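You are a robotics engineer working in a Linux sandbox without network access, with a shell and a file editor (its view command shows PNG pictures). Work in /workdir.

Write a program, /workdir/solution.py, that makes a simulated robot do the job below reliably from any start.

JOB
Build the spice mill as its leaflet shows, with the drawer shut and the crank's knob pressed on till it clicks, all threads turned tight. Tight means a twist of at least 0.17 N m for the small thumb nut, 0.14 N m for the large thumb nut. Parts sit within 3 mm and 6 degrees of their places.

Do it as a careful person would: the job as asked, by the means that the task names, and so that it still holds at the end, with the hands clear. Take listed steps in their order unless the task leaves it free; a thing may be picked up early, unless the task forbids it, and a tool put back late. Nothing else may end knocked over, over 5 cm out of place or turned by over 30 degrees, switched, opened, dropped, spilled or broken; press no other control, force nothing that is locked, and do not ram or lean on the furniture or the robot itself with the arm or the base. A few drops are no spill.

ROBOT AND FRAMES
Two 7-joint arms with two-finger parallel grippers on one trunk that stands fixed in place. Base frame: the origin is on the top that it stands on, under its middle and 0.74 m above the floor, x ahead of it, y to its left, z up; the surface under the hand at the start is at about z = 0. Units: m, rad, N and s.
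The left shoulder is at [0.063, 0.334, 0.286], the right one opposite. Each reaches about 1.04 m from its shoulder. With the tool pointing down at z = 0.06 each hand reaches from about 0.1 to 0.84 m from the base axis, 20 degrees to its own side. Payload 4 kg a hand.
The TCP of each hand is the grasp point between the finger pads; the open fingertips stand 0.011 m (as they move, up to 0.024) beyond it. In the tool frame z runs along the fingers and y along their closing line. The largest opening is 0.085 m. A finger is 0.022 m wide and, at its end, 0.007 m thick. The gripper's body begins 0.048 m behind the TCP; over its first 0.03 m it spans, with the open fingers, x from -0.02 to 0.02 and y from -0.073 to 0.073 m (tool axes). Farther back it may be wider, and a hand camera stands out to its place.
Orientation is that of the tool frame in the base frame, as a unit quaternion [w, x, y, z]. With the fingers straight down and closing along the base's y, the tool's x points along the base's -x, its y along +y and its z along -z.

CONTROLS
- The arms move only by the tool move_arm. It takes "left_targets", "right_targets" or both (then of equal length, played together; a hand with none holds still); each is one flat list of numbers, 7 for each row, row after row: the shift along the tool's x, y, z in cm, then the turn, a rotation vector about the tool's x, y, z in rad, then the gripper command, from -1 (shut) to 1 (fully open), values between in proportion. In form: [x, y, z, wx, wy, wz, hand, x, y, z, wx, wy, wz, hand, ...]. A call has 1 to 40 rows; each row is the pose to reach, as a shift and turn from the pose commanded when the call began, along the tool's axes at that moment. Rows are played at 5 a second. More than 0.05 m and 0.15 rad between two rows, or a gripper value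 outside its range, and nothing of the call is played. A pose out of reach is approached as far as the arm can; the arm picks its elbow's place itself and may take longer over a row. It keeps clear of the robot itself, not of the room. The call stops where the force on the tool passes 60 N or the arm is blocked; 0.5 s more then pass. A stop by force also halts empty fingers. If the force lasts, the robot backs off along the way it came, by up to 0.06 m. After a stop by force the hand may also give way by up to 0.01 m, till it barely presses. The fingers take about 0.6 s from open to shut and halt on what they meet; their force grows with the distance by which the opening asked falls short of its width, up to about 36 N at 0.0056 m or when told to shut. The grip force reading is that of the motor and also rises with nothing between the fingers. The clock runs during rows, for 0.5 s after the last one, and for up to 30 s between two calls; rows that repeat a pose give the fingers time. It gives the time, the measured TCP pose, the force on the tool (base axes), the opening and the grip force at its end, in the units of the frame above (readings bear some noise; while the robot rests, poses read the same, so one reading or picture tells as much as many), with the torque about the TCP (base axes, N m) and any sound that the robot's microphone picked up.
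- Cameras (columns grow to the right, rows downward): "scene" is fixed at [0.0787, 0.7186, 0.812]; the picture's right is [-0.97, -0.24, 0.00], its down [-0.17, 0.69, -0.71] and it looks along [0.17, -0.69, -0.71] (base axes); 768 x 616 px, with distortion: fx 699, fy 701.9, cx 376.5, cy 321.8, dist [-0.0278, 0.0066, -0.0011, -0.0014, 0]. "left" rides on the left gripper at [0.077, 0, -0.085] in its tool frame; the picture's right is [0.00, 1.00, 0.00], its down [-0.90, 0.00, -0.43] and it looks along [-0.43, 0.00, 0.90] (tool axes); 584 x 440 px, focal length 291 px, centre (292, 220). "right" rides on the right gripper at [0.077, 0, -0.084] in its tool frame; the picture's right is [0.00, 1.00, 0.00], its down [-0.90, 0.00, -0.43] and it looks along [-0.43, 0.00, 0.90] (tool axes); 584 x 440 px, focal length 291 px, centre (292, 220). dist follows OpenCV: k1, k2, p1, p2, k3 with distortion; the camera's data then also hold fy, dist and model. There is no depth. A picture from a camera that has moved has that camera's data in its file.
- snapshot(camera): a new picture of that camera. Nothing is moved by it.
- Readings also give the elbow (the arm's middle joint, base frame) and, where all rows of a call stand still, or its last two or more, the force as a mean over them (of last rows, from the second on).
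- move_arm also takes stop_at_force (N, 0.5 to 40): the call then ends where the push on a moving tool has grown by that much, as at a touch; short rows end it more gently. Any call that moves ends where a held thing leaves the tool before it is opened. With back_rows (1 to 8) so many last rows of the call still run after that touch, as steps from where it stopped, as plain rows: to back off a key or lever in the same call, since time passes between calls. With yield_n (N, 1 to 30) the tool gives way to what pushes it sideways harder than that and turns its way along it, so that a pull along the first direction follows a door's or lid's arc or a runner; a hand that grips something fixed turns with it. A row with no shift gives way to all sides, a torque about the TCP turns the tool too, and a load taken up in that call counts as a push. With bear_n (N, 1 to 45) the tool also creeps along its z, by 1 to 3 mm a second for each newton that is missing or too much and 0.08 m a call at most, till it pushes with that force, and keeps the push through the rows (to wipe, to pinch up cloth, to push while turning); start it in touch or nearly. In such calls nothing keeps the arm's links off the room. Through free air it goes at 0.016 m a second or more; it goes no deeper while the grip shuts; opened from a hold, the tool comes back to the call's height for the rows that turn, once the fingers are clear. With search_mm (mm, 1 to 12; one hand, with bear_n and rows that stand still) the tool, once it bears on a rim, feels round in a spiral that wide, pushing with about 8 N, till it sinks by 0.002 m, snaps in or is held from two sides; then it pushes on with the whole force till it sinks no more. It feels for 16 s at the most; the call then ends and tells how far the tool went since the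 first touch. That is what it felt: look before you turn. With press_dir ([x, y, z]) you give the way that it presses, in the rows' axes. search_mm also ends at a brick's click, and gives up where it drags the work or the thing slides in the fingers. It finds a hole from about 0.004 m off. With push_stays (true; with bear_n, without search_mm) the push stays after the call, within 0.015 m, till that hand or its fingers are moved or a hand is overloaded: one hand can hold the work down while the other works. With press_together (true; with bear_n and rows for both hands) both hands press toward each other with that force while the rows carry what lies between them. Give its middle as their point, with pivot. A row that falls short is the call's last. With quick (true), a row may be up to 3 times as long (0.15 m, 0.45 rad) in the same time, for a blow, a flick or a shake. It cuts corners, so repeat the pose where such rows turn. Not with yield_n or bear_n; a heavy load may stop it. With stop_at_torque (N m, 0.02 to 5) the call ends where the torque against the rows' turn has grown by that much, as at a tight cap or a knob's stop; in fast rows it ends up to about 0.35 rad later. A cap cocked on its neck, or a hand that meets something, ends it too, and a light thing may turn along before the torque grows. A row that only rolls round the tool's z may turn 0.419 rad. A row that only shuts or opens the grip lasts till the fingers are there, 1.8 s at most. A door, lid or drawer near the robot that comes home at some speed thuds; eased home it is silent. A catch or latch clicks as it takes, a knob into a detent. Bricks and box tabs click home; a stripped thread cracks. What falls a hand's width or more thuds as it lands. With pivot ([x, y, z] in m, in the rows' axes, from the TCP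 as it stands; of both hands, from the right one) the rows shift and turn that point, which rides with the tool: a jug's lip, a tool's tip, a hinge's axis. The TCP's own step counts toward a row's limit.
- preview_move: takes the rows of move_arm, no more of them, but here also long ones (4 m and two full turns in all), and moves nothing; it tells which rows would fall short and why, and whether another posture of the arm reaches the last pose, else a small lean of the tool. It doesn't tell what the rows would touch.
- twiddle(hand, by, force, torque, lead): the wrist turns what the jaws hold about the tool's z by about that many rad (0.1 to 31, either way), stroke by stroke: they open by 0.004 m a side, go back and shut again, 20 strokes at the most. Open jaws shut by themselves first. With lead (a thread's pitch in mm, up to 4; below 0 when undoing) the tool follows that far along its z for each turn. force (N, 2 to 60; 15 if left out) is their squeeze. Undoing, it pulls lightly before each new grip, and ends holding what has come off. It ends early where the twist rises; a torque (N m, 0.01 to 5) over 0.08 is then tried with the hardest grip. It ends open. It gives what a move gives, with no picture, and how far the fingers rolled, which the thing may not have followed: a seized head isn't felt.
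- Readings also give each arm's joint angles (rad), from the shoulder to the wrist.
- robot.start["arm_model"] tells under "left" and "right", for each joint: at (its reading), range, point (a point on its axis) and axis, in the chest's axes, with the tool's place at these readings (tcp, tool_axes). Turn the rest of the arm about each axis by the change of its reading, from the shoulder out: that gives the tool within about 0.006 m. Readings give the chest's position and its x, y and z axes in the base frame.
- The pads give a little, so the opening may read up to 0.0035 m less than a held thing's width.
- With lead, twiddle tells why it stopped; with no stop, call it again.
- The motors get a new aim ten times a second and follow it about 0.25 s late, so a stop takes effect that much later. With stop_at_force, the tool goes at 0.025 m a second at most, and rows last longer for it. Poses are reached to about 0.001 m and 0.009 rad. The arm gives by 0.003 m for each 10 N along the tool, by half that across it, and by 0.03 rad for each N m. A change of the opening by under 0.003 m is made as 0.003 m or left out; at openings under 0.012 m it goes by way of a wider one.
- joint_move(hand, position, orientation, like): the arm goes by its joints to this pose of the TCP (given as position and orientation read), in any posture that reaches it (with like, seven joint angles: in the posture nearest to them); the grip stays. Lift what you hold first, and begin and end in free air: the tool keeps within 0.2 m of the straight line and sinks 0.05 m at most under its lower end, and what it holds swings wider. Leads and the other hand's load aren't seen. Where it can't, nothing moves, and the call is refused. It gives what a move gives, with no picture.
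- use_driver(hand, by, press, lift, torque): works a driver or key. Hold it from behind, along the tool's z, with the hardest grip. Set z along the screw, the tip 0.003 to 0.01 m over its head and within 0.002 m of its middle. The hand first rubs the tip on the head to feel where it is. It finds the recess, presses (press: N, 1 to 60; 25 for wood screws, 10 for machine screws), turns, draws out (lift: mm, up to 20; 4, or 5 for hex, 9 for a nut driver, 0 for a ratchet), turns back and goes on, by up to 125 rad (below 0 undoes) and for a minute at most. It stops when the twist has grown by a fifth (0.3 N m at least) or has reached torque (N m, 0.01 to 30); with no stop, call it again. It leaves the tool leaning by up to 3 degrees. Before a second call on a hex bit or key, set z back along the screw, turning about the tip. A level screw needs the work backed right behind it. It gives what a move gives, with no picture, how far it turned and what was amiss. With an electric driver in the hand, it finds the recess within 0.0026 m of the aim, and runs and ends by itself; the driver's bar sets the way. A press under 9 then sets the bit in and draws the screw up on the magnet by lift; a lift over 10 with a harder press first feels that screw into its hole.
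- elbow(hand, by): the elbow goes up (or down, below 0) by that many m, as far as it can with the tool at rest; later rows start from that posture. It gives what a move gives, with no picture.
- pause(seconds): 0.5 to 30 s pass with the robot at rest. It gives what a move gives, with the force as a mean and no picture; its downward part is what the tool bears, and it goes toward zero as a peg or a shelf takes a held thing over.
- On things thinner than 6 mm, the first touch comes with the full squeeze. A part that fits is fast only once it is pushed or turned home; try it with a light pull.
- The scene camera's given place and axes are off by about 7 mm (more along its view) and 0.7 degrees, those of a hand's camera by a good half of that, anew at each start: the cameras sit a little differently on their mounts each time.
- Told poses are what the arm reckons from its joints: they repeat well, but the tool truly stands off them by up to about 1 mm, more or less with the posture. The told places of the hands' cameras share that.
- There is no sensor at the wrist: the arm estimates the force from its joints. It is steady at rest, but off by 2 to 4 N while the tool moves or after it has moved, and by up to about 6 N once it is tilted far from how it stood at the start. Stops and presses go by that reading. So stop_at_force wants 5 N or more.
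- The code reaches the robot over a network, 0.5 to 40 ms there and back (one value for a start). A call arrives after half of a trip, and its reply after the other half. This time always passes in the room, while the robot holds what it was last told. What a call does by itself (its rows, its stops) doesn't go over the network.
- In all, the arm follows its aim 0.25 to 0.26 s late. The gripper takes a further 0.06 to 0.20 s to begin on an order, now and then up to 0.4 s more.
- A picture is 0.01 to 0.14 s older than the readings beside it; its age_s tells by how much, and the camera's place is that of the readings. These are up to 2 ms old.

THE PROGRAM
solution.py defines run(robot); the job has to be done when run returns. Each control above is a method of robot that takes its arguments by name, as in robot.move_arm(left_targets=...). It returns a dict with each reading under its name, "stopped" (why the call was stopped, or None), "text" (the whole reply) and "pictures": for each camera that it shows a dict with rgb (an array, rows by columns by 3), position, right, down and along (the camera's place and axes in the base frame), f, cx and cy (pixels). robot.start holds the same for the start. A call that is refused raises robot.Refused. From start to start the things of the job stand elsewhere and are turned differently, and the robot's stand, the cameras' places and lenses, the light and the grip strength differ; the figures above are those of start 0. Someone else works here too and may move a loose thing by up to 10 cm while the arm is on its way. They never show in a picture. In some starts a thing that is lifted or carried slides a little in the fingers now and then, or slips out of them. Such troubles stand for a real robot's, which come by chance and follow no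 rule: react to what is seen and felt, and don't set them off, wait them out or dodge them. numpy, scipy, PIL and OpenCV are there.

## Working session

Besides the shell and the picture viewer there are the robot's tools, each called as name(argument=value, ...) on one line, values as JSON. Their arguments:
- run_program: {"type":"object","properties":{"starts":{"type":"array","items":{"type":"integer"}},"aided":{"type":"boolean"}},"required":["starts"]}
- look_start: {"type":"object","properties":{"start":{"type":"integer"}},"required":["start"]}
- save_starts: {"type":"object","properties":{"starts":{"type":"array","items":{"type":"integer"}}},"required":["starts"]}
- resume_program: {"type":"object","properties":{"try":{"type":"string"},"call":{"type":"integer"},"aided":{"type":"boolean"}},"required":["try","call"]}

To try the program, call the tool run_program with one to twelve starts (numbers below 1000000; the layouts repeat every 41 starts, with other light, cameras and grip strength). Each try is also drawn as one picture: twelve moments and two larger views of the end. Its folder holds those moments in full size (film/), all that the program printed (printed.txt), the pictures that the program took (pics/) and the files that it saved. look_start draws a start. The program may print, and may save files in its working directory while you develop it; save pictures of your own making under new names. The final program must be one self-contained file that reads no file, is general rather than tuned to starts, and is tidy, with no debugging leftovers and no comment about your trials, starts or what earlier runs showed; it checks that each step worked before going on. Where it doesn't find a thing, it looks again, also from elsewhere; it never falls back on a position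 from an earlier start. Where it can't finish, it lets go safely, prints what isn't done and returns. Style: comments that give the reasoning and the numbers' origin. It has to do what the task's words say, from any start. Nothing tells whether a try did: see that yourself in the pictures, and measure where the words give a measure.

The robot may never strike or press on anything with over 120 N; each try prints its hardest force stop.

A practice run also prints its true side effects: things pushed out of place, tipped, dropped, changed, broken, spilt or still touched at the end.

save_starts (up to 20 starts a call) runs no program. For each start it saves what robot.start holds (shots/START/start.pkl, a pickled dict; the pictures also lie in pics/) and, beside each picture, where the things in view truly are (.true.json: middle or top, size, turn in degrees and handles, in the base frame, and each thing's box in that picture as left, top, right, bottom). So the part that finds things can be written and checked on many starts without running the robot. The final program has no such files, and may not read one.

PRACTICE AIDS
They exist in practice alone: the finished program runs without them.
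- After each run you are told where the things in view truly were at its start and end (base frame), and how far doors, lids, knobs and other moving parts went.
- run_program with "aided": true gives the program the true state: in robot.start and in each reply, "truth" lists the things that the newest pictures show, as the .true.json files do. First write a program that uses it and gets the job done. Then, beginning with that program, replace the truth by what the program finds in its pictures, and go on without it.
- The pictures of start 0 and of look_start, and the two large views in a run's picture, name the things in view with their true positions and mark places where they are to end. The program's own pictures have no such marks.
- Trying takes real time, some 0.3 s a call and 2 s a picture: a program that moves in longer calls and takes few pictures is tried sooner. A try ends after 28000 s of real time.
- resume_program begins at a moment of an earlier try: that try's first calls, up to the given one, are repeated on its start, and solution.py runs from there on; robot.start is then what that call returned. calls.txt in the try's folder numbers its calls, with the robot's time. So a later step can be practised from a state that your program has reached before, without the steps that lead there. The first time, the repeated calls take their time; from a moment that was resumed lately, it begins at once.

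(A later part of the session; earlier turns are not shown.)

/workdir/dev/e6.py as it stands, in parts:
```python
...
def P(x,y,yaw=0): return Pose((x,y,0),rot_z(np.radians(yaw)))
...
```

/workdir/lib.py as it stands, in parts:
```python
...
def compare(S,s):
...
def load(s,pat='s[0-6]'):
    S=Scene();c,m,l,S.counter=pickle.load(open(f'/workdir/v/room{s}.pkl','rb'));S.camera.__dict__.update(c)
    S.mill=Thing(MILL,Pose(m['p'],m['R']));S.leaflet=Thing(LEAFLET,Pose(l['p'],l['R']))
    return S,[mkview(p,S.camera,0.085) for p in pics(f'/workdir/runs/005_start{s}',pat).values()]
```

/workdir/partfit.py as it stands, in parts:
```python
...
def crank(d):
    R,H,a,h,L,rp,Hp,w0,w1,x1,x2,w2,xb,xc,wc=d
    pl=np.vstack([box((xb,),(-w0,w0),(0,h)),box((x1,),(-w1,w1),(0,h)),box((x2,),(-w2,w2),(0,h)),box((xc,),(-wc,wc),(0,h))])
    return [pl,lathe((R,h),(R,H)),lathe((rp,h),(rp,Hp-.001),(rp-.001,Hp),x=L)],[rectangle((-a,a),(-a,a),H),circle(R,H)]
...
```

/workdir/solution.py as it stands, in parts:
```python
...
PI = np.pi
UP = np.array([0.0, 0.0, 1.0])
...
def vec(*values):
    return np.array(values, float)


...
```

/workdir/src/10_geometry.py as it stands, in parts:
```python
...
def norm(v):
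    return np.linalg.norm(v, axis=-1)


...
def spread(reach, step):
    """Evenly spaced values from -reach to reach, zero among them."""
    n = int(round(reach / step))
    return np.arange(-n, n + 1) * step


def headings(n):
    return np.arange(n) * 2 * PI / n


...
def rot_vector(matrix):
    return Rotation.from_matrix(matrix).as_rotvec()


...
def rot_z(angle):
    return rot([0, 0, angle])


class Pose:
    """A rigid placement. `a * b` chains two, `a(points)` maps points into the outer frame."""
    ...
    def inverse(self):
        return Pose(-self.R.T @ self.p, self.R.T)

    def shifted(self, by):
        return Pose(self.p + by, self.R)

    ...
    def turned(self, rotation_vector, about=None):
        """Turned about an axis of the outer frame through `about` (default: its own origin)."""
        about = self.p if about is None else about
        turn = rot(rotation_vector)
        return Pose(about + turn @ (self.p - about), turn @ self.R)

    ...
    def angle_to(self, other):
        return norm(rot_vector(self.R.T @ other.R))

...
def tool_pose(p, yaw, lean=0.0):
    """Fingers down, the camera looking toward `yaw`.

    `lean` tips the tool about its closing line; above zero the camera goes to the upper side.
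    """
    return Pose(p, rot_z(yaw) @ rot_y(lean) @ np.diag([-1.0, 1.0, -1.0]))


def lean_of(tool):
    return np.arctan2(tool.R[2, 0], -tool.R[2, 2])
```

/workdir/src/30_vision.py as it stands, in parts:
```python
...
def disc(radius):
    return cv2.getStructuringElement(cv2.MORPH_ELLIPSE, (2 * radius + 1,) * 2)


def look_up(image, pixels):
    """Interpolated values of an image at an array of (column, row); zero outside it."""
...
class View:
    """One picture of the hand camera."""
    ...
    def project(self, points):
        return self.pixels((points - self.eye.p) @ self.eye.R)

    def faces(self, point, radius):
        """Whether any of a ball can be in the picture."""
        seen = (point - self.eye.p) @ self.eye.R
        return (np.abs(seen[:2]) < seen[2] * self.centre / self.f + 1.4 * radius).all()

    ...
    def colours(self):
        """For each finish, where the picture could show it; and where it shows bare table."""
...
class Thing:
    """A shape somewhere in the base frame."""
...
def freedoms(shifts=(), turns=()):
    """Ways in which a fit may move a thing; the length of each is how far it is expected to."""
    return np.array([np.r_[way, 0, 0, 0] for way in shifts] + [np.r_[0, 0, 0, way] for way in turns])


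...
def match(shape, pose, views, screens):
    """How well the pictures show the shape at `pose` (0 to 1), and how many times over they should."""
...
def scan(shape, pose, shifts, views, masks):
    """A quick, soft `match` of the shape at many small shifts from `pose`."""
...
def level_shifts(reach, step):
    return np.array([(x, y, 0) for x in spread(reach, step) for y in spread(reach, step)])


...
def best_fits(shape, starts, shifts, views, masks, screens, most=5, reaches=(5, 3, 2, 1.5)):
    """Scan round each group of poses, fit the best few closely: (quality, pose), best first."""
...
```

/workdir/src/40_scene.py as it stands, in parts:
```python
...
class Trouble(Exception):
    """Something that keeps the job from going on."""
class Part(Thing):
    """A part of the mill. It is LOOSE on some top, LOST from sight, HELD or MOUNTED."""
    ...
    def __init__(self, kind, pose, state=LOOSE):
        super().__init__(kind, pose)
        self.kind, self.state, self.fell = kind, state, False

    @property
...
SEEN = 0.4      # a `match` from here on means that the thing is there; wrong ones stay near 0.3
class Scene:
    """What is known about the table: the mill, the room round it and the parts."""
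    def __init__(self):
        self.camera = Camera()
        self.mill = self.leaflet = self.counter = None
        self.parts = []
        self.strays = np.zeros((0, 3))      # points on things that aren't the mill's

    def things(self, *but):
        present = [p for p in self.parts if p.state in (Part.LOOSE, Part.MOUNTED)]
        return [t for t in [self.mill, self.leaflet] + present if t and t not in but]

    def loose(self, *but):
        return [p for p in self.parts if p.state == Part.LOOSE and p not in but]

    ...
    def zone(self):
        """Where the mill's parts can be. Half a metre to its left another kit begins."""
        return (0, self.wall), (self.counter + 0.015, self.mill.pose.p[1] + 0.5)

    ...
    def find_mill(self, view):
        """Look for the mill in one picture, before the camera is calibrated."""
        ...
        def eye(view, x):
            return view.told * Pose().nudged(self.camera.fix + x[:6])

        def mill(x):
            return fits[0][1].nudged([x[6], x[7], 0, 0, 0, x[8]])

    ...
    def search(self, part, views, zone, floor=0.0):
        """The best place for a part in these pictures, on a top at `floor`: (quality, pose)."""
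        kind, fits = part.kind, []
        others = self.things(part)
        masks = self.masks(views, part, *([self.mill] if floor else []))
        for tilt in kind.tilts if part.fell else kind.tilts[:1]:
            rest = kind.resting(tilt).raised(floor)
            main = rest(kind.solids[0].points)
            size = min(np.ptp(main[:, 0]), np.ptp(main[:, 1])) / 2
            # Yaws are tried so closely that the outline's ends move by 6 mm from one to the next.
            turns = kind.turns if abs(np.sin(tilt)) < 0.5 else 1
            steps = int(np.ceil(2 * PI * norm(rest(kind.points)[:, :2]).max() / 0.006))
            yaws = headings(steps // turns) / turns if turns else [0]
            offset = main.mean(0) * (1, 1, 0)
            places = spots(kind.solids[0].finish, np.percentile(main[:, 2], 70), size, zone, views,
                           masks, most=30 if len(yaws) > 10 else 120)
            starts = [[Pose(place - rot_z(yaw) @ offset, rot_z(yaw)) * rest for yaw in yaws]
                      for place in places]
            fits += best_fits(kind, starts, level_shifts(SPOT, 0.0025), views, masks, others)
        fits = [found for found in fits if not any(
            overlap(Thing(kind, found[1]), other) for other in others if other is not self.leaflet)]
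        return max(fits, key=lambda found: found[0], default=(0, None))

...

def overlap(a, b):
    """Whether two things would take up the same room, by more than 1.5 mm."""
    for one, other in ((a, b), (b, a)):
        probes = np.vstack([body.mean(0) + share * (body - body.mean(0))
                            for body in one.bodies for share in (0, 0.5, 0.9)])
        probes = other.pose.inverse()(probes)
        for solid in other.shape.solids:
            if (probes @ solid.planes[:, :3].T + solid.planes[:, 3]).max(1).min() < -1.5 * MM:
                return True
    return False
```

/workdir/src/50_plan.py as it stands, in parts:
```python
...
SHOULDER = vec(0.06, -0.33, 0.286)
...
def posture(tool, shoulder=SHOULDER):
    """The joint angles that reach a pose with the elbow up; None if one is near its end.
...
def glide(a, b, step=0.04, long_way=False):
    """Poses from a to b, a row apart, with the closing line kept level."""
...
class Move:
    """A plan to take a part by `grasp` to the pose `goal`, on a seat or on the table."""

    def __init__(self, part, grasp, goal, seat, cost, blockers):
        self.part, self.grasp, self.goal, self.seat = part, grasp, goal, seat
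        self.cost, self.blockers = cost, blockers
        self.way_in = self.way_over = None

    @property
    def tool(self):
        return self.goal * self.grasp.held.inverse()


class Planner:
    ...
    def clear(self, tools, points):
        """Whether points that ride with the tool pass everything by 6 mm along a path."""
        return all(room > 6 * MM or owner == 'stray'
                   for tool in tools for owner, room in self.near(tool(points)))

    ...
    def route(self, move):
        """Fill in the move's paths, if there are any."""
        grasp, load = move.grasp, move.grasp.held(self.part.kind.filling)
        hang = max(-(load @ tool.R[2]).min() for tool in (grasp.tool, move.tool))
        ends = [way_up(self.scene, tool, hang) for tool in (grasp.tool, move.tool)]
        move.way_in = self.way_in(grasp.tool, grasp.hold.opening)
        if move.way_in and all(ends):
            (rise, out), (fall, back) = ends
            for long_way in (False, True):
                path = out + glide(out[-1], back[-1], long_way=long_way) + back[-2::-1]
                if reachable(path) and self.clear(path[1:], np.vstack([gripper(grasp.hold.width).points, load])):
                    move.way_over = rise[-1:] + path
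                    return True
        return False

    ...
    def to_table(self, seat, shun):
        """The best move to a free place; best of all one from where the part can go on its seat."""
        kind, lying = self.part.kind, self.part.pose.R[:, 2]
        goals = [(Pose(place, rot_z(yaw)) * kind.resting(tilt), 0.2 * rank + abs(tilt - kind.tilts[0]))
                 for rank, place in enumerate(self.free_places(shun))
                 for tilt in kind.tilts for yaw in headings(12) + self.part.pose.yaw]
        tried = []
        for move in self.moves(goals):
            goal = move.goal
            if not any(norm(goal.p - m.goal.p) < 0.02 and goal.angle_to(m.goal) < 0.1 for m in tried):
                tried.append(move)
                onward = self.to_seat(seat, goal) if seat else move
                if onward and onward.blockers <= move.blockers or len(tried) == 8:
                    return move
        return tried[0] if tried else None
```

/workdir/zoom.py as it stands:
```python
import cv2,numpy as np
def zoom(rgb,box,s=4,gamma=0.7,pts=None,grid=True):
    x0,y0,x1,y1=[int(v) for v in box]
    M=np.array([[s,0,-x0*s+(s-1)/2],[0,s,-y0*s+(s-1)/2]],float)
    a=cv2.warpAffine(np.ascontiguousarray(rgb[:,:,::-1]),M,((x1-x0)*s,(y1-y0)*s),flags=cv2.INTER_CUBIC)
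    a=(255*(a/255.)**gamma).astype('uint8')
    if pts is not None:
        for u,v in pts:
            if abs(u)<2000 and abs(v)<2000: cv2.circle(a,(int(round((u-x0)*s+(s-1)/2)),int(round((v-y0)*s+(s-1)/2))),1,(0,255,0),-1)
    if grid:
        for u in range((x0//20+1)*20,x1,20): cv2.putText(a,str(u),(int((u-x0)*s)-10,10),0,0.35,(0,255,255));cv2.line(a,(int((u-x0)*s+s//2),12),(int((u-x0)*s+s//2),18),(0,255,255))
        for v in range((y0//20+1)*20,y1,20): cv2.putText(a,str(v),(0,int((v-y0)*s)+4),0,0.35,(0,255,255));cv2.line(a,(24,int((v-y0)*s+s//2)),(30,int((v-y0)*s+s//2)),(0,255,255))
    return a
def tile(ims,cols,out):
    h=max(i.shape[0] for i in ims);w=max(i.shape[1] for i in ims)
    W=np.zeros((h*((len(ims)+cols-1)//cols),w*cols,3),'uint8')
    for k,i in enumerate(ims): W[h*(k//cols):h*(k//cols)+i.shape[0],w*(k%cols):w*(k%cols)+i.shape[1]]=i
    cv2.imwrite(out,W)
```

```bash
cd /workdir && cat > src/45_seats.py <<'E'


# ---------------------------------------------------------------- the leaflet

class Seat:
    """A part's place, in the mill's frame and in millimetres.

    catches: the heights at which the part, on its way down, meets a tip or a shoulder.
    play: how far its yaw may be off and still go on (rad).
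    """

    def __init__(self, kind, y, z, catches, x=0, yaw=0.0, play=0.0):
        self.kind, self.local, self.play = kind, Pose(vec(x, y, z) * MM, rot_z(yaw)), play
        self.catches = (vec(*catches) - z) * MM     # as distances from the seat

    def pose(self, scene):
        return scene.mill.pose * self.local

    def way(self, scene):
        """The direction in which the part goes on."""
        return -UP

    def goals(self, scene):
        """The poses to which the hand may bring the part down."""
        return [self.pose(scene).turned(yaw * UP) for yaw in headings(self.kind.turns or 24)]

    def stages(self, goal):
        """The poses of the part at which the hand needs room."""
        return [goal]

    def allows(self, grasp, tool):
        """A part that lay on its side shows no yaw, so it goes on directly only if it is round."""
        return not self.kind.turns or grasp.hold in self.kind.holds


class DrawerSeat(Seat):
    """The drawer comes down in front of the mill, is fed in, let go and pushed shut."""

    AHEAD, LET_GO, LIFT = 94 * MM, 38 * MM, 3.5 * MM    # the opening is 7.8 mm higher than it

    def __init__(self):
        super().__init__(DRAWER, 0, 12.5, (), x=-10)
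        self.catches = vec(86, 76) * MM                 # the edge of the mill's foot, and its front

    def way(self, scene):
        return scene.mill.pose.R[:, 0]

    def goals(self, scene):
        return [self.pose(scene) * Pose((-self.AHEAD, 0, self.LIFT))]

    def stages(self, goal):
        return [goal, goal * Pose((self.AHEAD - self.LET_GO, 0, 0))]


class NutSeat(Seat):
    """A thumb nut comes to rest `thread` above its seat and is screwed down from there."""

    FIRST_TURN = 4.8    # rad, made in one grip: enough for the thread to take

    def __init__(self, kind, y, z, tip, rests_at, pitch, torque):
        super().__init__(kind, y, z, [tip])
        self.thread, self.pitch, self.torque = (rests_at - z) * MM, pitch, torque

    def allows(self, grasp, tool):
        """The wrist turns the nut, so it must stand upright and have that turn in hand."""
        joints = posture(tool)
        return abs(lean_of(tool)) < 0.03 and joints is not None and joints[6] > self.FIRST_TURN - 2.9


class KnobSeat(Seat):
    """The knob goes on the crank's pin, wherever the play of its square has left the crank."""

    SNAP = 5 * MM       # it slides on freely to about this far above its seat

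    def __init__(self):
        super().__init__(KNOB, 0, 7.7, [27.5], x=85)

    def pose(self, scene):
        return next(p.pose for p in scene.parts if p.kind is CRANK) * self.local


# The leaflet's steps in their order. The nuts get some 30 % more twist than is asked for.
SEATS = [
    DrawerSeat(),
    Seat(LOWER_BURR, 0, 66.3, [202.7, 190]),
    Seat(BUSH, 0, 80.3, [202.7, 190]),
    Seat(UPPER_BURR, 0, 81, [202.7, 190, 104.7]),
    Seat(PILLAR, -78, 66.3, [129.6]),
    Seat(PILLAR, 78, 66.3, [129.6]),
    Seat(RING, 0, 66.3, [202.7, 97, 80.3]),
    Seat(HOPPER, 0, 102.5, [202.7, 183, 166, 129.6], yaw=PI / 2, play=0.014),
    Seat(WASHER, -78, 110.6, [129.6]),
    Seat(WASHER, 78, 110.6, [129.6]),
    NutSeat(SMALL_NUT, -78, 118.5, tip=129.6, rests_at=124.5, pitch=1.0, torque=0.22),
    NutSeat(SMALL_NUT, 78, 118.5, tip=129.6, rests_at=124.5, pitch=1.0, torque=0.22),
    Seat(LID, 0, 142, [202.7, 183, 166, 147.5]),
    Seat(CRANK, 0, 166, [202.7, 183], yaw=-PI / 2, play=0.045),
    Seat(COLLAR, 0, 183, [202.7, 190]),
    NutSeat(LARGE_NUT, 0, 191.5, tip=202.7, rests_at=199.6, pitch=1.25, torque=0.19),
    KnobSeat()]
E
cat > src/60_arm.py <<'E'


# ---------------------------------------------------------------- the arm

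class Mishap(Exception):
    """Something went wrong that another try may put right."""


class Slip(Mishap):
    """The part has left the fingers."""


def hand_pose(reply, hand):
    w, x, y, z = reply[hand + '_orientation']
    return Pose(reply[hand + '_position'], Rotation.from_quat([x, y, z, w]).as_matrix())


def joint_target(tool, joints):
    """The arguments of joint_move for a pose and a posture."""
    x, y, z, w = Rotation.from_matrix(tool.R).as_quat().tolist()
    return {'position': tool.p.tolist(), 'orientation': [w, x, y, z], 'like': joints.tolist()}


class Arm:
    """The right arm. Rows count from the commanded pose, which `aim` keeps track of."""

    def __init__(self, robot):
        self.robot, self.reply = robot, robot.start
        self.aim, self.opening, self.heard = self.pose, 0.085, ''

    @property
    def pose(self):
        return hand_pose(self.reply, 'right')

    @property
    def gap(self):
        return self.reply['right_finger_gap']

    def call(self, control, **arguments):
        """Use one of the robot's controls; gives why it stopped, or an empty string."""
        try:
            self.reply = getattr(self.robot, control)(**arguments)
        except self.robot.Refused as refusal:
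            raise Mishap(f'{control} was refused: {refusal}') from refusal
        self.aim = self.pose
        self.heard += str(self.reply.get('heard') or '')
        stopped = self.reply['stopped'] or ''
        if 'left the tool' in stopped or 'shut on nothing' in stopped:
            raise Slip(stopped)
        return stopped

    def follow(self, poses, **options):
        """Play poses as rows, in as few calls as will do; says whether a touch ended them."""
        while poses:
            start, back = self.aim, self.aim.inverse()
            # A rotation vector is ambiguous near half a turn, so a call stays under that.
            n = next((i for i, pose in enumerate(poses[:40]) if start.angle_to(pose) > 2.5), 40)
            part, poses = poses[:max(n, 1)], poses[max(n, 1):]
            rows = [np.r_[100 * step.p, rot_vector(step.R), self.opening / 0.0425 - 1]
                    for step in (back * pose for pose in part)]
            stopped = self.call('move_arm', right_targets=np.ravel(rows).tolist(), **options)
            if 'as much as was asked' in stopped:
                # The aim now lies on the rows' line, as far along as the tool got.
                nearest = min(part, key=lambda pose: norm(pose.p - self.pose.p))
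                along = part[-1].p - ([start] + part)[-2].p
                along /= norm(along) + 1e-9
                self.aim = nearest.shifted(along * (along @ (self.pose.p - nearest.p)))
                return True
            if 'bear_n' not in options:
                if stopped:
                    raise Mishap(stopped)
                self.aim = part[-1]
        return False

    def move(self, poses):
        """Go through free air. Counting from the measured pose takes out what error there is."""
        self.aim = self.pose
        poses = glide(self.aim, poses[0]) + poses[1:]
        self.follow(poses + poses[-1:])
        if norm(self.pose.p - poses[-1].p) > 5 * MM or self.pose.angle_to(poses[-1]) > 0.04:
            raise Mishap('the hand fell short')

    def feel(self, goal, force):
        """Go straight to `goal`, the last 6 mm slowly; says whether something stopped the hand."""
        along = goal.p - self.aim.p
        near = goal.shifted(-along * min(1, 6 * MM / (norm(along) + 1e-9)))
        return self.follow(glide(self.aim, near, 5 * MM) + glide(near, goal, 1.5 * MM), stop_at_force=force)

    def bear(self, way, force, **options):
        """Creep along `way` until the hand pushes with this force."""
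        self.aim = self.pose
        self.follow([self.aim] * 8, bear_n=force, press_dir=(way @ self.aim.R).tolist(), **options)

    def jaws(self, opening):
        self.opening = opening
        self.follow([self.aim])

    def jump(self, tool):
        """Take the empty hand from one hub to another by its joints.

        Rows let the elbow wander off over time; this brings it back up.
        """
        try:
            self.call('joint_move', hand='right', **joint_target(tool, posture(tool)))
        except Mishap:
            pass        # then rows have to do
        if norm(self.pose.p - tool.p) > 5 * MM or self.pose.angle_to(tool) > 0.04:
            ways = [glide(self.pose, tool, long_way=long_way) for long_way in (False, True)]
            self.move(min(ways, key=lambda way: sum(posture(pose) is None for pose in way)))

    def park_the_other(self):
        """Swing the left arm out to the left, clear of the work and of the right arm."""
        for place, yaw in (((0.25, 0.6, 0.45), 0), ((0.12, 0.66, 0.45), 2.14), ((0.3, 0.6, 0.42), PI)):
            tool = tool_pose(place, yaw)
            try:
                self.call('joint_move', hand='left', **joint_target(tool, posture(tool, SHOULDER * (1, -1, 1))))
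            except Mishap:
                continue
            if norm(hand_pose(self.reply, 'left').p - tool.p) < 0.05:
                return
        raise Trouble('the left arm can not be moved out of the way')
E
python3 - <<'E'
s=open('/workdir/src/50_plan.py').read()
s=s.replace("move.way_over = rise[-1:] + path\n","move.way_over = rise[-1:] + path + fall[-1:]\n").replace("self.clear(path[1:], np.vstack","self.clear(path, np.vstack").replace("kind, lying = self.part.kind, self.part.pose.R[:, 2]","kind = self.part.kind")
open('/workdir/src/50_plan.py','w').write(s)
s=open('/workdir/src/40_scene.py').read()
s=s.replace("""        self.kind, self.state, self.fell = kind, state, False
""","""        self.kind, self.state = kind, state
        self.fell = False       # it may then lie on its side, or on the mill
        self.failed = []        # the tool's poses at grasps that went wrong
        self.not_at = []        # places where a closer look didn't bear it out
""")
s=s.replace("""
    @property
    def standing(self):
        return self.pose.R[2, 2] > 0.9
""","")
s=s.replace("self.strays = np.zeros((0, 3))      # points on things that aren't the mill's","self.strays = []        # corners of things on the table that aren't the mill's")
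a=s.index("    @property\n    def zone(self):");b=s.index("    @property\n    def wall")
s=s[:a]+'''    def zone(self, left):
        """The table (x range, y range), up to `left` beyond the mill on that side."""
        return (0, self.wall), (self.counter + 0.015, self.mill.pose.p[1] + left)

'''+s[b:]
s=s.replace("level_shifts(SPOT, 0.0025), views, masks, others)","level_shifts(SPOT, 0.0025), views, masks, others, most=8)")
a=s.index("        fits = [found for found in fits if not any(");b=s.index("def overlap")
s=s[:a]+'''        fits = [(quality, pose) for quality, pose in fits
                if not any(overlap(Thing(kind, pose), other) for other in others if other is not self.leaflet)
                and not any(norm(pose(kind.middle) - place) < 8 * MM for place in part.not_at)]
        return max(fits, key=lambda found: found[0], default=(0, None))

    def refit(self, part, views):
        """The part's exact pose, if it is within a few millimetres of its last: (quality, pose)."""
        fits = best_fits(part.kind, [[part.pose]], level_shifts(8 * MM, MM), views, self.masks(views, part),
                         self.things(part), reaches=(4, 3, 2, 1.5))
        return fits[0] if fits else (0, None)

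    def along_seat(self, part, seat, views):
        """The best place for a part on the way to its seat, on the rod or stud: (quality, pose)."""
        kind, way, home = part.kind, seat.way(self), seat.pose(self)
        shifts = -way * np.arange(-2 * MM, seat.catches.max() + 2 * MM, MM)[:, None]
        others = self.things(part)
        masks = [view.open for view in views]
        poses = [home.turned(yaw * UP) for yaw in (spread(0.1, 0.025) if kind.turns else [0])]
        scores = np.array([scan(kind, pose, shifts, views, masks) for pose in poses])
        free = freedoms([3 * MM * way] + [0.5 * MM * axis for axis in np.eye(3)], [0.04 * UP])
        fits = []
        for j in {scores.max(0).argmax(), 2}:      # the likeliest place, and the seat itself
            pose = fit(kind, poses[scores[:, j].argmax()].shifted(shifts[j]), views, others, free, (3, 2, 1.5))
            quality, shown = match(kind, pose, views, others)
            fits.append((quality * min(1, shown / 0.3), pose))
        return max(fits, key=lambda found: found[0])

    def locate(self, part, seat, views, zone):
        """Look for a part in these pictures; says whether it was found."""
        found = [self.search(part, views, zone)]
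        if part.fell:
            mounted = [p for p in self.parts if p.state == Part.MOUNTED]
            floors = [DECK] + [p.pose(p.kind.solids[i].points)[:, 2].max()
                               for p in mounted for kind, i in ((HOPPER, 1), (LID, 0)) if p.kind is kind]
            x, y, _ = self.mill.pose.p
            found += [self.search(part, views, ((x - 0.045, x + 0.045), (y - 0.095, y + 0.095)), floor)
                      for floor in floors]
            found += [self.along_seat(part, seat, views)] if seat and seat.kind is part.kind else []
        quality, pose = max(found, key=lambda found: found[0])
        if quality > SEEN:
            part.pose, part.state = pose, Part.LOOSE
        return quality > SEEN

    def review(self, view, *but):
        """Strike off loose parts whose place is in plain sight and empty: they have been moved."""
        for part in self.loose(*but):
            if view.faces(part.middle, 0) and norm(part.middle - view.eye.p) < 0.5:
                outline = view.outline(part.kind, part.pose, self.things(part))
                if outline.share > 0.9 and look_up(view.colours['table'], outline.pixels).mean() > 0.8:
                    part.state = Part.LOST

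    def find_strays(self, views):
        """Mark where no picture shows bare table although no known thing is there."""
        step, margin = 4 * MM, 10
        cells = np.stack(np.meshgrid(*(np.arange(*ends, step) for ends in self.zone(0.6)), [0]), -1)[:, :, 0]
        shown, bare = np.zeros((2, *cells.shape[:2]), bool)
        for view, mask in zip(views, self.masks(views)):
            pixels = view.project(cells)
            here = look_up(cv2.erode(mask, disc(margin)), pixels) > 0
            shown, bare = shown | here, bare | (look_up(view.colours['table'], pixels) > 0.5)
        covered = cv2.morphologyEx((shown & ~bare).astype('u1'), cv2.MORPH_OPEN, disc(2))
        count, labels = cv2.connectedComponents(covered)
        self.strays = [cells[labels == i] + 35 * MM * UP for i in range(1, count)]


'''+s[b:]
open('/workdir/src/40_scene.py','w').write(s)
E
cat > t20.py <<'E'
exec(open('lib.py').read())
for s in map(int,sys.argv[1:]):
    S,Vs=load(s);t=time.time()
    S.parts=[Part(k,None,Part.LOST) for k in KINDS for _ in range(k.count)]
    for p in S.parts:
        p.quality,pose=S.search(p,Vs,S.zone(.43))
        if p.quality>SEEN: p.pose,p.state=pose,Part.LOOSE
    print(s,compare(S,s),time.time()-t)
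    S.find_strays(Vs);print([(np.round(x.mean(0)[:2],2).tolist(),np.round(np.ptp(x,axis=0)[:2]*1e3).tolist()) for x in S.strays])
    pickle.dump(S,open(f'v/scene{s}.pkl','wb'))
E
export OMP_NUM_THREADS=1 OPENBLAS_NUM_THREADS=1; (python3 t20.py 0 5 7 > a.txt 2>&1 &  python3 t20.py 16 17 22 > b.txt 2>&1; wait; cat a.txt b.txt)
```

```text
0 hopper:0.83 **1.7mm -0deg | drawer:0.73 | lid:0.73 | burr ring:0.77 | crank:0.75 | upper bur:0.64 | lower bur:0.73 | large thu:0.80 | knob:0.83 ? | washer:0.88 | washer:0.87 | small thu:0.80 **2.1mm 0deg | small thu:0.78 | copper bu:0.82 | pillar:0.61 | pillar:0.56 | collar:0.73 47.47339963912964
[([0.43, -0.42], [512.0, 20.0]), ([0.11, -0.35], [28.0, 24.0]), ([0.08, -0.29], [72.0, 60.0]), ([0.03, 0.01], [92.0, 120.0]), ([0.07, 0.32], [128.0, 92.0]), ([0.2, 0.37], [48.0, 56.0]), ([0.33, 0.41], [40.0, 72.0]), ([0.4, 0.41], [76.0, 84.0]), ([0.26, 0.4], [24.0, 28.0]), ([0.08, 0.41], [16.0, 16.0]), ([0.2, 0.43], [36.0, 48.0]), ([0.26, 0.46], [32.0, 40.0]), ([0.2, 0.5], [40.0, 56.0]), ([0.32, 0.5], [32.0, 40.0]), ([0.44, 0.5], [16.0, 16.0]), ([0.26, 0.52], [28.0, 36.0])]
5 hopper:0.78 | drawer:0.62 **2.4mm 1deg | lid:0.71 | burr ring:0.80 | crank:0.71 | upper bur:0.57 | lower bur:0.76 | large thu:0.77 | knob:0.86 ? | washer:0.88 | washer:0.88 | small thu:0.86 | small thu:0.86 | copper bu:0.78 | pillar:0.67 | pillar:0.59 | collar:0.74 39.677308082580566
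[([0.26, -0.42], [452.0, 16.0]), ([0.59, -0.42], [100.0, 8.0]), ([0.11, -0.35], [16.0, 16.0]), ([0.1, -0.31], [16.0, 24.0]), ([0.07, -0.27], [16.0, 16.0]), ([0.05, -0.01], [72.0, 80.0]), ([0.01, 0.05], [20.0, 52.0]), ([0.07, 0.33], [120.0, 88.0]), ([0.2, 0.37], [52.0, 44.0]), ([0.33, 0.41], [36.0, 68.0]), ([0.4, 0.41], [64.0, 80.0]), ([0.26, 0.4], [28.0, 28.0]), ([0.2, 0.43], [36.0, 44.0]), ([0.26, 0.46], [28.0, 36.0]), ([0.2, 0.5], [32.0, 56.0])]
7 hopper:0.84 | drawer:0.70 | lid:0.69 | burr ring:0.85 | crank:0.66 | upper bur:0.57 | lower bur:0.64 | large thu:0.74 | knob:0.82 ? | washer:0.86 | washer:0.84 | small thu:0.77 | small thu:0.76 | copper bu:0.75 | pillar:0.58 | pillar:0.58 | collar:0.63 44.901095390319824
[([0.48, -0.67], [484.0, 12.0]), ([0.11, -0.31], [48.0, 60.0]), ([0.01, -0.04], [16.0, 20.0]), ([0.67, -0.03], [84.0, 44.0]), ([0.05, 0.0], [64.0, 84.0]), ([0.0, 0.04], [12.0, 64.0]), ([0.04, 0.08], [16.0, 16.0]), ([0.25, 0.12], [44.0, 48.0]), ([0.37, 0.16], [40.0, 72.0]), ([0.45, 0.16], [68.0, 76.0]), ([0.31, 0.15], [20.0, 24.0]), ([0.25, 0.18], [28.0, 40.0]), ([0.31, 0.21], [20.0, 36.0]), ([0.47, 0.26], [124.0, 72.0]), ([0.25, 0.25], [36.0, 56.0]), ([0.37, 0.25], [24.0, 32.0]), ([0.31, 0.27], [20.0, 32.0]), ([0.08, 0.28], [32.0, 12.0])]
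16 hopper:0.87 | drawer:0.80 | lid:0.72 | burr ring:0.90 | crank:0.68 | upper bur:0.70 **1.8mm 1deg | lower bur:0.85 **2.0mm 0deg | large thu:0.67 | knob:0.90 ? | washer:0.90 | washer:0.89 | small thu:0.87 | small thu:0.86 **1.7mm 0deg | copper bu:0.63 | pillar:0.68 **1.9mm 0deg | pillar:0.64 | collar:0.75 43.533793926239014
[([0.46, -0.57], [540.0, 20.0]), ([0.08, -0.29], [128.0, 116.0]), ([0.04, 0.02], [92.0, 144.0]), ([0.28, 0.09], [16.0, 16.0]), ([0.25, 0.22], [48.0, 56.0]), ([0.38, 0.26], [48.0, 76.0]), ([0.45, 0.26], [76.0, 84.0]), ([0.31, 0.25], [28.0, 24.0]), ([0.25, 0.28], [40.0, 44.0]), ([0.1, 0.33], [76.0, 108.0]), ([0.31, 0.31], [28.0, 36.0]), ([0.25, 0.35], [52.0, 76.0]), ([0.48, 0.36], [128.0, 72.0]), ([0.37, 0.34], [28.0, 24.0]), ([0.31, 0.36], [28.0, 32.0])]
17 hopper:0.85 | drawer:0.70 | lid:0.71 | burr ring:0.79 | crank:0.67 | upper bur:0.59 | lower bur:0.77 | large thu:0.78 | knob:0.80 ? | washer:0.89 | washer:0.88 | small thu:0.79 **2.0mm 0deg | small thu:0.73 | copper bu:0.79 | pillar:0.65 | pillar:0.64 | collar:0.62 47.05032706260681
[([0.47, -0.92], [540.0, 12.0]), ([0.07, -0.37], [68.0, 28.0]), ([0.11, -0.31], [48.0, 76.0]), ([0.69, -0.32], [100.0, 40.0]), ([0.07, -0.26], [20.0, 20.0]), ([0.25, -0.13], [44.0, 48.0]), ([0.38, -0.09], [40.0, 72.0]), ([0.45, -0.09], [68.0, 76.0]), ([0.31, -0.1], [20.0, 28.0]), ([0.25, -0.07], [32.0, 44.0]), ([0.31, -0.04], [20.0, 36.0]), ([0.06, 0.01], [48.0, 72.0]), ([0.47, 0.01], [124.0, 72.0]), ([0.25, -0.0], [40.0, 52.0]), ([0.37, 0.0], [28.0, 40.0]), ([0.31, 0.02], [24.0, 36.0]), ([0.0, 0.04], [8.0, 12.0])]
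22 hopper:0.86 | drawer:0.74 | lid:0.68 | burr ring:0.81 | crank:0.76 | upper bur:0.63 | lower bur:0.83 | large thu:0.80 | knob:0.85 ? | washer:0.88 | washer:0.87 | small thu:0.86 | small thu:0.83 | copper bu:0.83 | pillar:0.64 | pillar:0.55 | collar:0.73 48.09227228164673
[([0.43, -0.42], [504.0, 12.0]), ([0.1, -0.3], [64.0, 104.0]), ([0.04, -0.28], [16.0, 16.0]), ([0.04, 0.01], [92.0, 124.0]), ([0.67, 0.21], [12.0, 16.0]), ([0.08, 0.33], [128.0, 112.0]), ([0.2, 0.37], [48.0, 52.0]), ([0.33, 0.41], [44.0, 68.0]), ([0.4, 0.41], [68.0, 80.0]), ([0.26, 0.4], [28.0, 28.0]), ([0.07, 0.4], [20.0, 16.0]), ([0.2, 0.43], [32.0, 40.0]), ([0.26, 0.46], [32.0, 36.0]), ([0.2, 0.5], [40.0, 56.0]), ([0.38, 0.48], [24.0, 20.0]), ([0.32, 0.5], [28.0, 36.0]), ([0.45, 0.51], [60.0, 32.0]), ([0.26, 0.52], [28.0, 40.0])]
```

```bash
cd /workdir && cat > t21.py <<'E'
exec(open('lib.py').read())
M={}
for k in range(40):
    s=pickle.load(open(f'shots/{k}/start.pkl','rb'));S=Scene();V=View(s['pictures']['right'],S.camera,0.085);S.find_mill(V);P=hand_pose(s,'right');L=hand_pose(s,'left')
    M[k]=(S.mill.pose.p,S.mill.pose.yaw)
    d=P.p[1]-S.mill.pose.p[1]
    if d<-0.22 or abs(P.yaw)>0.1 or P.p[0]<0.25 or P.p[0]>.45 or L.p[1]<-0.1: print(k,'mill',S.mill.pose.p[:2],'hand',P.p,'yaw %.2f lean %.2f dy %.2f'%(P.yaw,lean_of(P),d),'q7',s['right_joint angles'][6],'left',L.p,'%.2f'%L.yaw)
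pickle.dump(M,open('v/mills.pkl','wb'))
E
export OMP_NUM_THREADS=1; python3 t21.py
```

```text
1 mill [ 0.39 -0.1 ] hand [ 0.399 -0.484  0.405] yaw -0.00 lean 0.00 dy -0.38 q7 -2.623 left [ 0.459 -0.025  0.391] -0.00
5 mill [ 0.337 -0.081] hand [ 0.41  -0.466  0.438] yaw -0.00 lean 0.00 dy -0.39 q7 -2.606 left [0.46  0.016 0.39 ] -0.00
8 mill [ 0.389 -0.1  ] hand [ 0.346 -0.419  0.452] yaw -0.00 lean 0.00 dy -0.32 q7 -2.838 left [ 0.459 -0.021  0.363] -0.00
10 mill [ 0.388 -0.399] hand [ 0.25  -0.281  0.475] yaw -0.00 lean -0.00 dy 0.12 q7 2.452 left [ 0.375 -0.021  0.447] -0.00
13 mill [ 0.344 -0.06 ] hand [ 0.308 -0.341  0.416] yaw -0.00 lean 0.00 dy -0.28 q7 2.424 left [0.458 0.036 0.363] -0.00
14 mill [ 0.337 -0.052] hand [ 0.324 -0.326  0.425] yaw -0.00 lean -0.00 dy -0.27 q7 2.33 left [ 0.459 -0.017  0.404] -0.00
15 mill [ 0.391 -0.196] hand [ 0.342 -0.422  0.429] yaw 0.00 lean 0.00 dy -0.23 q7 -2.531 left [ 0.453 -0.076  0.363] -0.00
17 mill [ 0.399 -0.553] hand [ 0.062 -0.677  0.444] yaw -0.00 lean 0.00 dy -0.12 q7 -1.529 left [ 0.458 -0.038  0.363] -0.00
18 mill [ 0.4   -0.115] hand [ 0.4   -0.44   0.426] yaw -0.00 lean 0.00 dy -0.32 q7 -2.566 left [ 0.459 -0.012  0.388] -0.00
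19 mill [ 0.395 -0.104] hand [ 0.306 -0.342  0.454] yaw -0.00 lean 0.00 dy -0.24 q7 2.658 left [0.376 0.019 0.461] -0.00
20 mill [ 0.401 -0.104] hand [ 0.332 -0.506  0.392] yaw -0.00 lean 0.00 dy -0.40 q7 -2.559 left [ 0.458 -0.035  0.363] -0.00
21 mill [ 0.342 -0.058] hand [ 0.36  -0.286  0.39 ] yaw -0.00 lean 0.00 dy -0.23 q7 2.265 left [0.458 0.039 0.389] -0.00
24 mill [ 0.391 -0.109] hand [ 0.341 -0.507  0.405] yaw -0.00 lean 0.00 dy -0.40 q7 -2.566 left [ 0.372 -0.059  0.463] -0.00
28 mill [ 0.396 -0.304] hand [ 0.385 -0.548  0.405] yaw -0.00 lean 0.00 dy -0.24 q7 -2.41 left [ 0.459 -0.022  0.389] -0.00
31 mill [ 0.34  -0.045] hand [ 0.282 -0.363  0.484] yaw -0.00 lean 0.00 dy -0.32 q7 -2.644 left [ 0.457 -0.056  0.364] -0.00
35 mill [ 0.391 -0.298] hand [ 0.25  -0.281  0.469] yaw -0.00 lean 0.00 dy 0.02 q7 2.539 left [ 0.459 -0.015  0.363] 0.00Traceback (most recent call last):
  File "/workdir/t21.py", line 5, in <module>
    M[k]=(S.mill.pose.p,S.mill.pose.yaw)
          ^^^^^^^^^^^
AttributeError: 'NoneType' object has no attribute 'pose'
```

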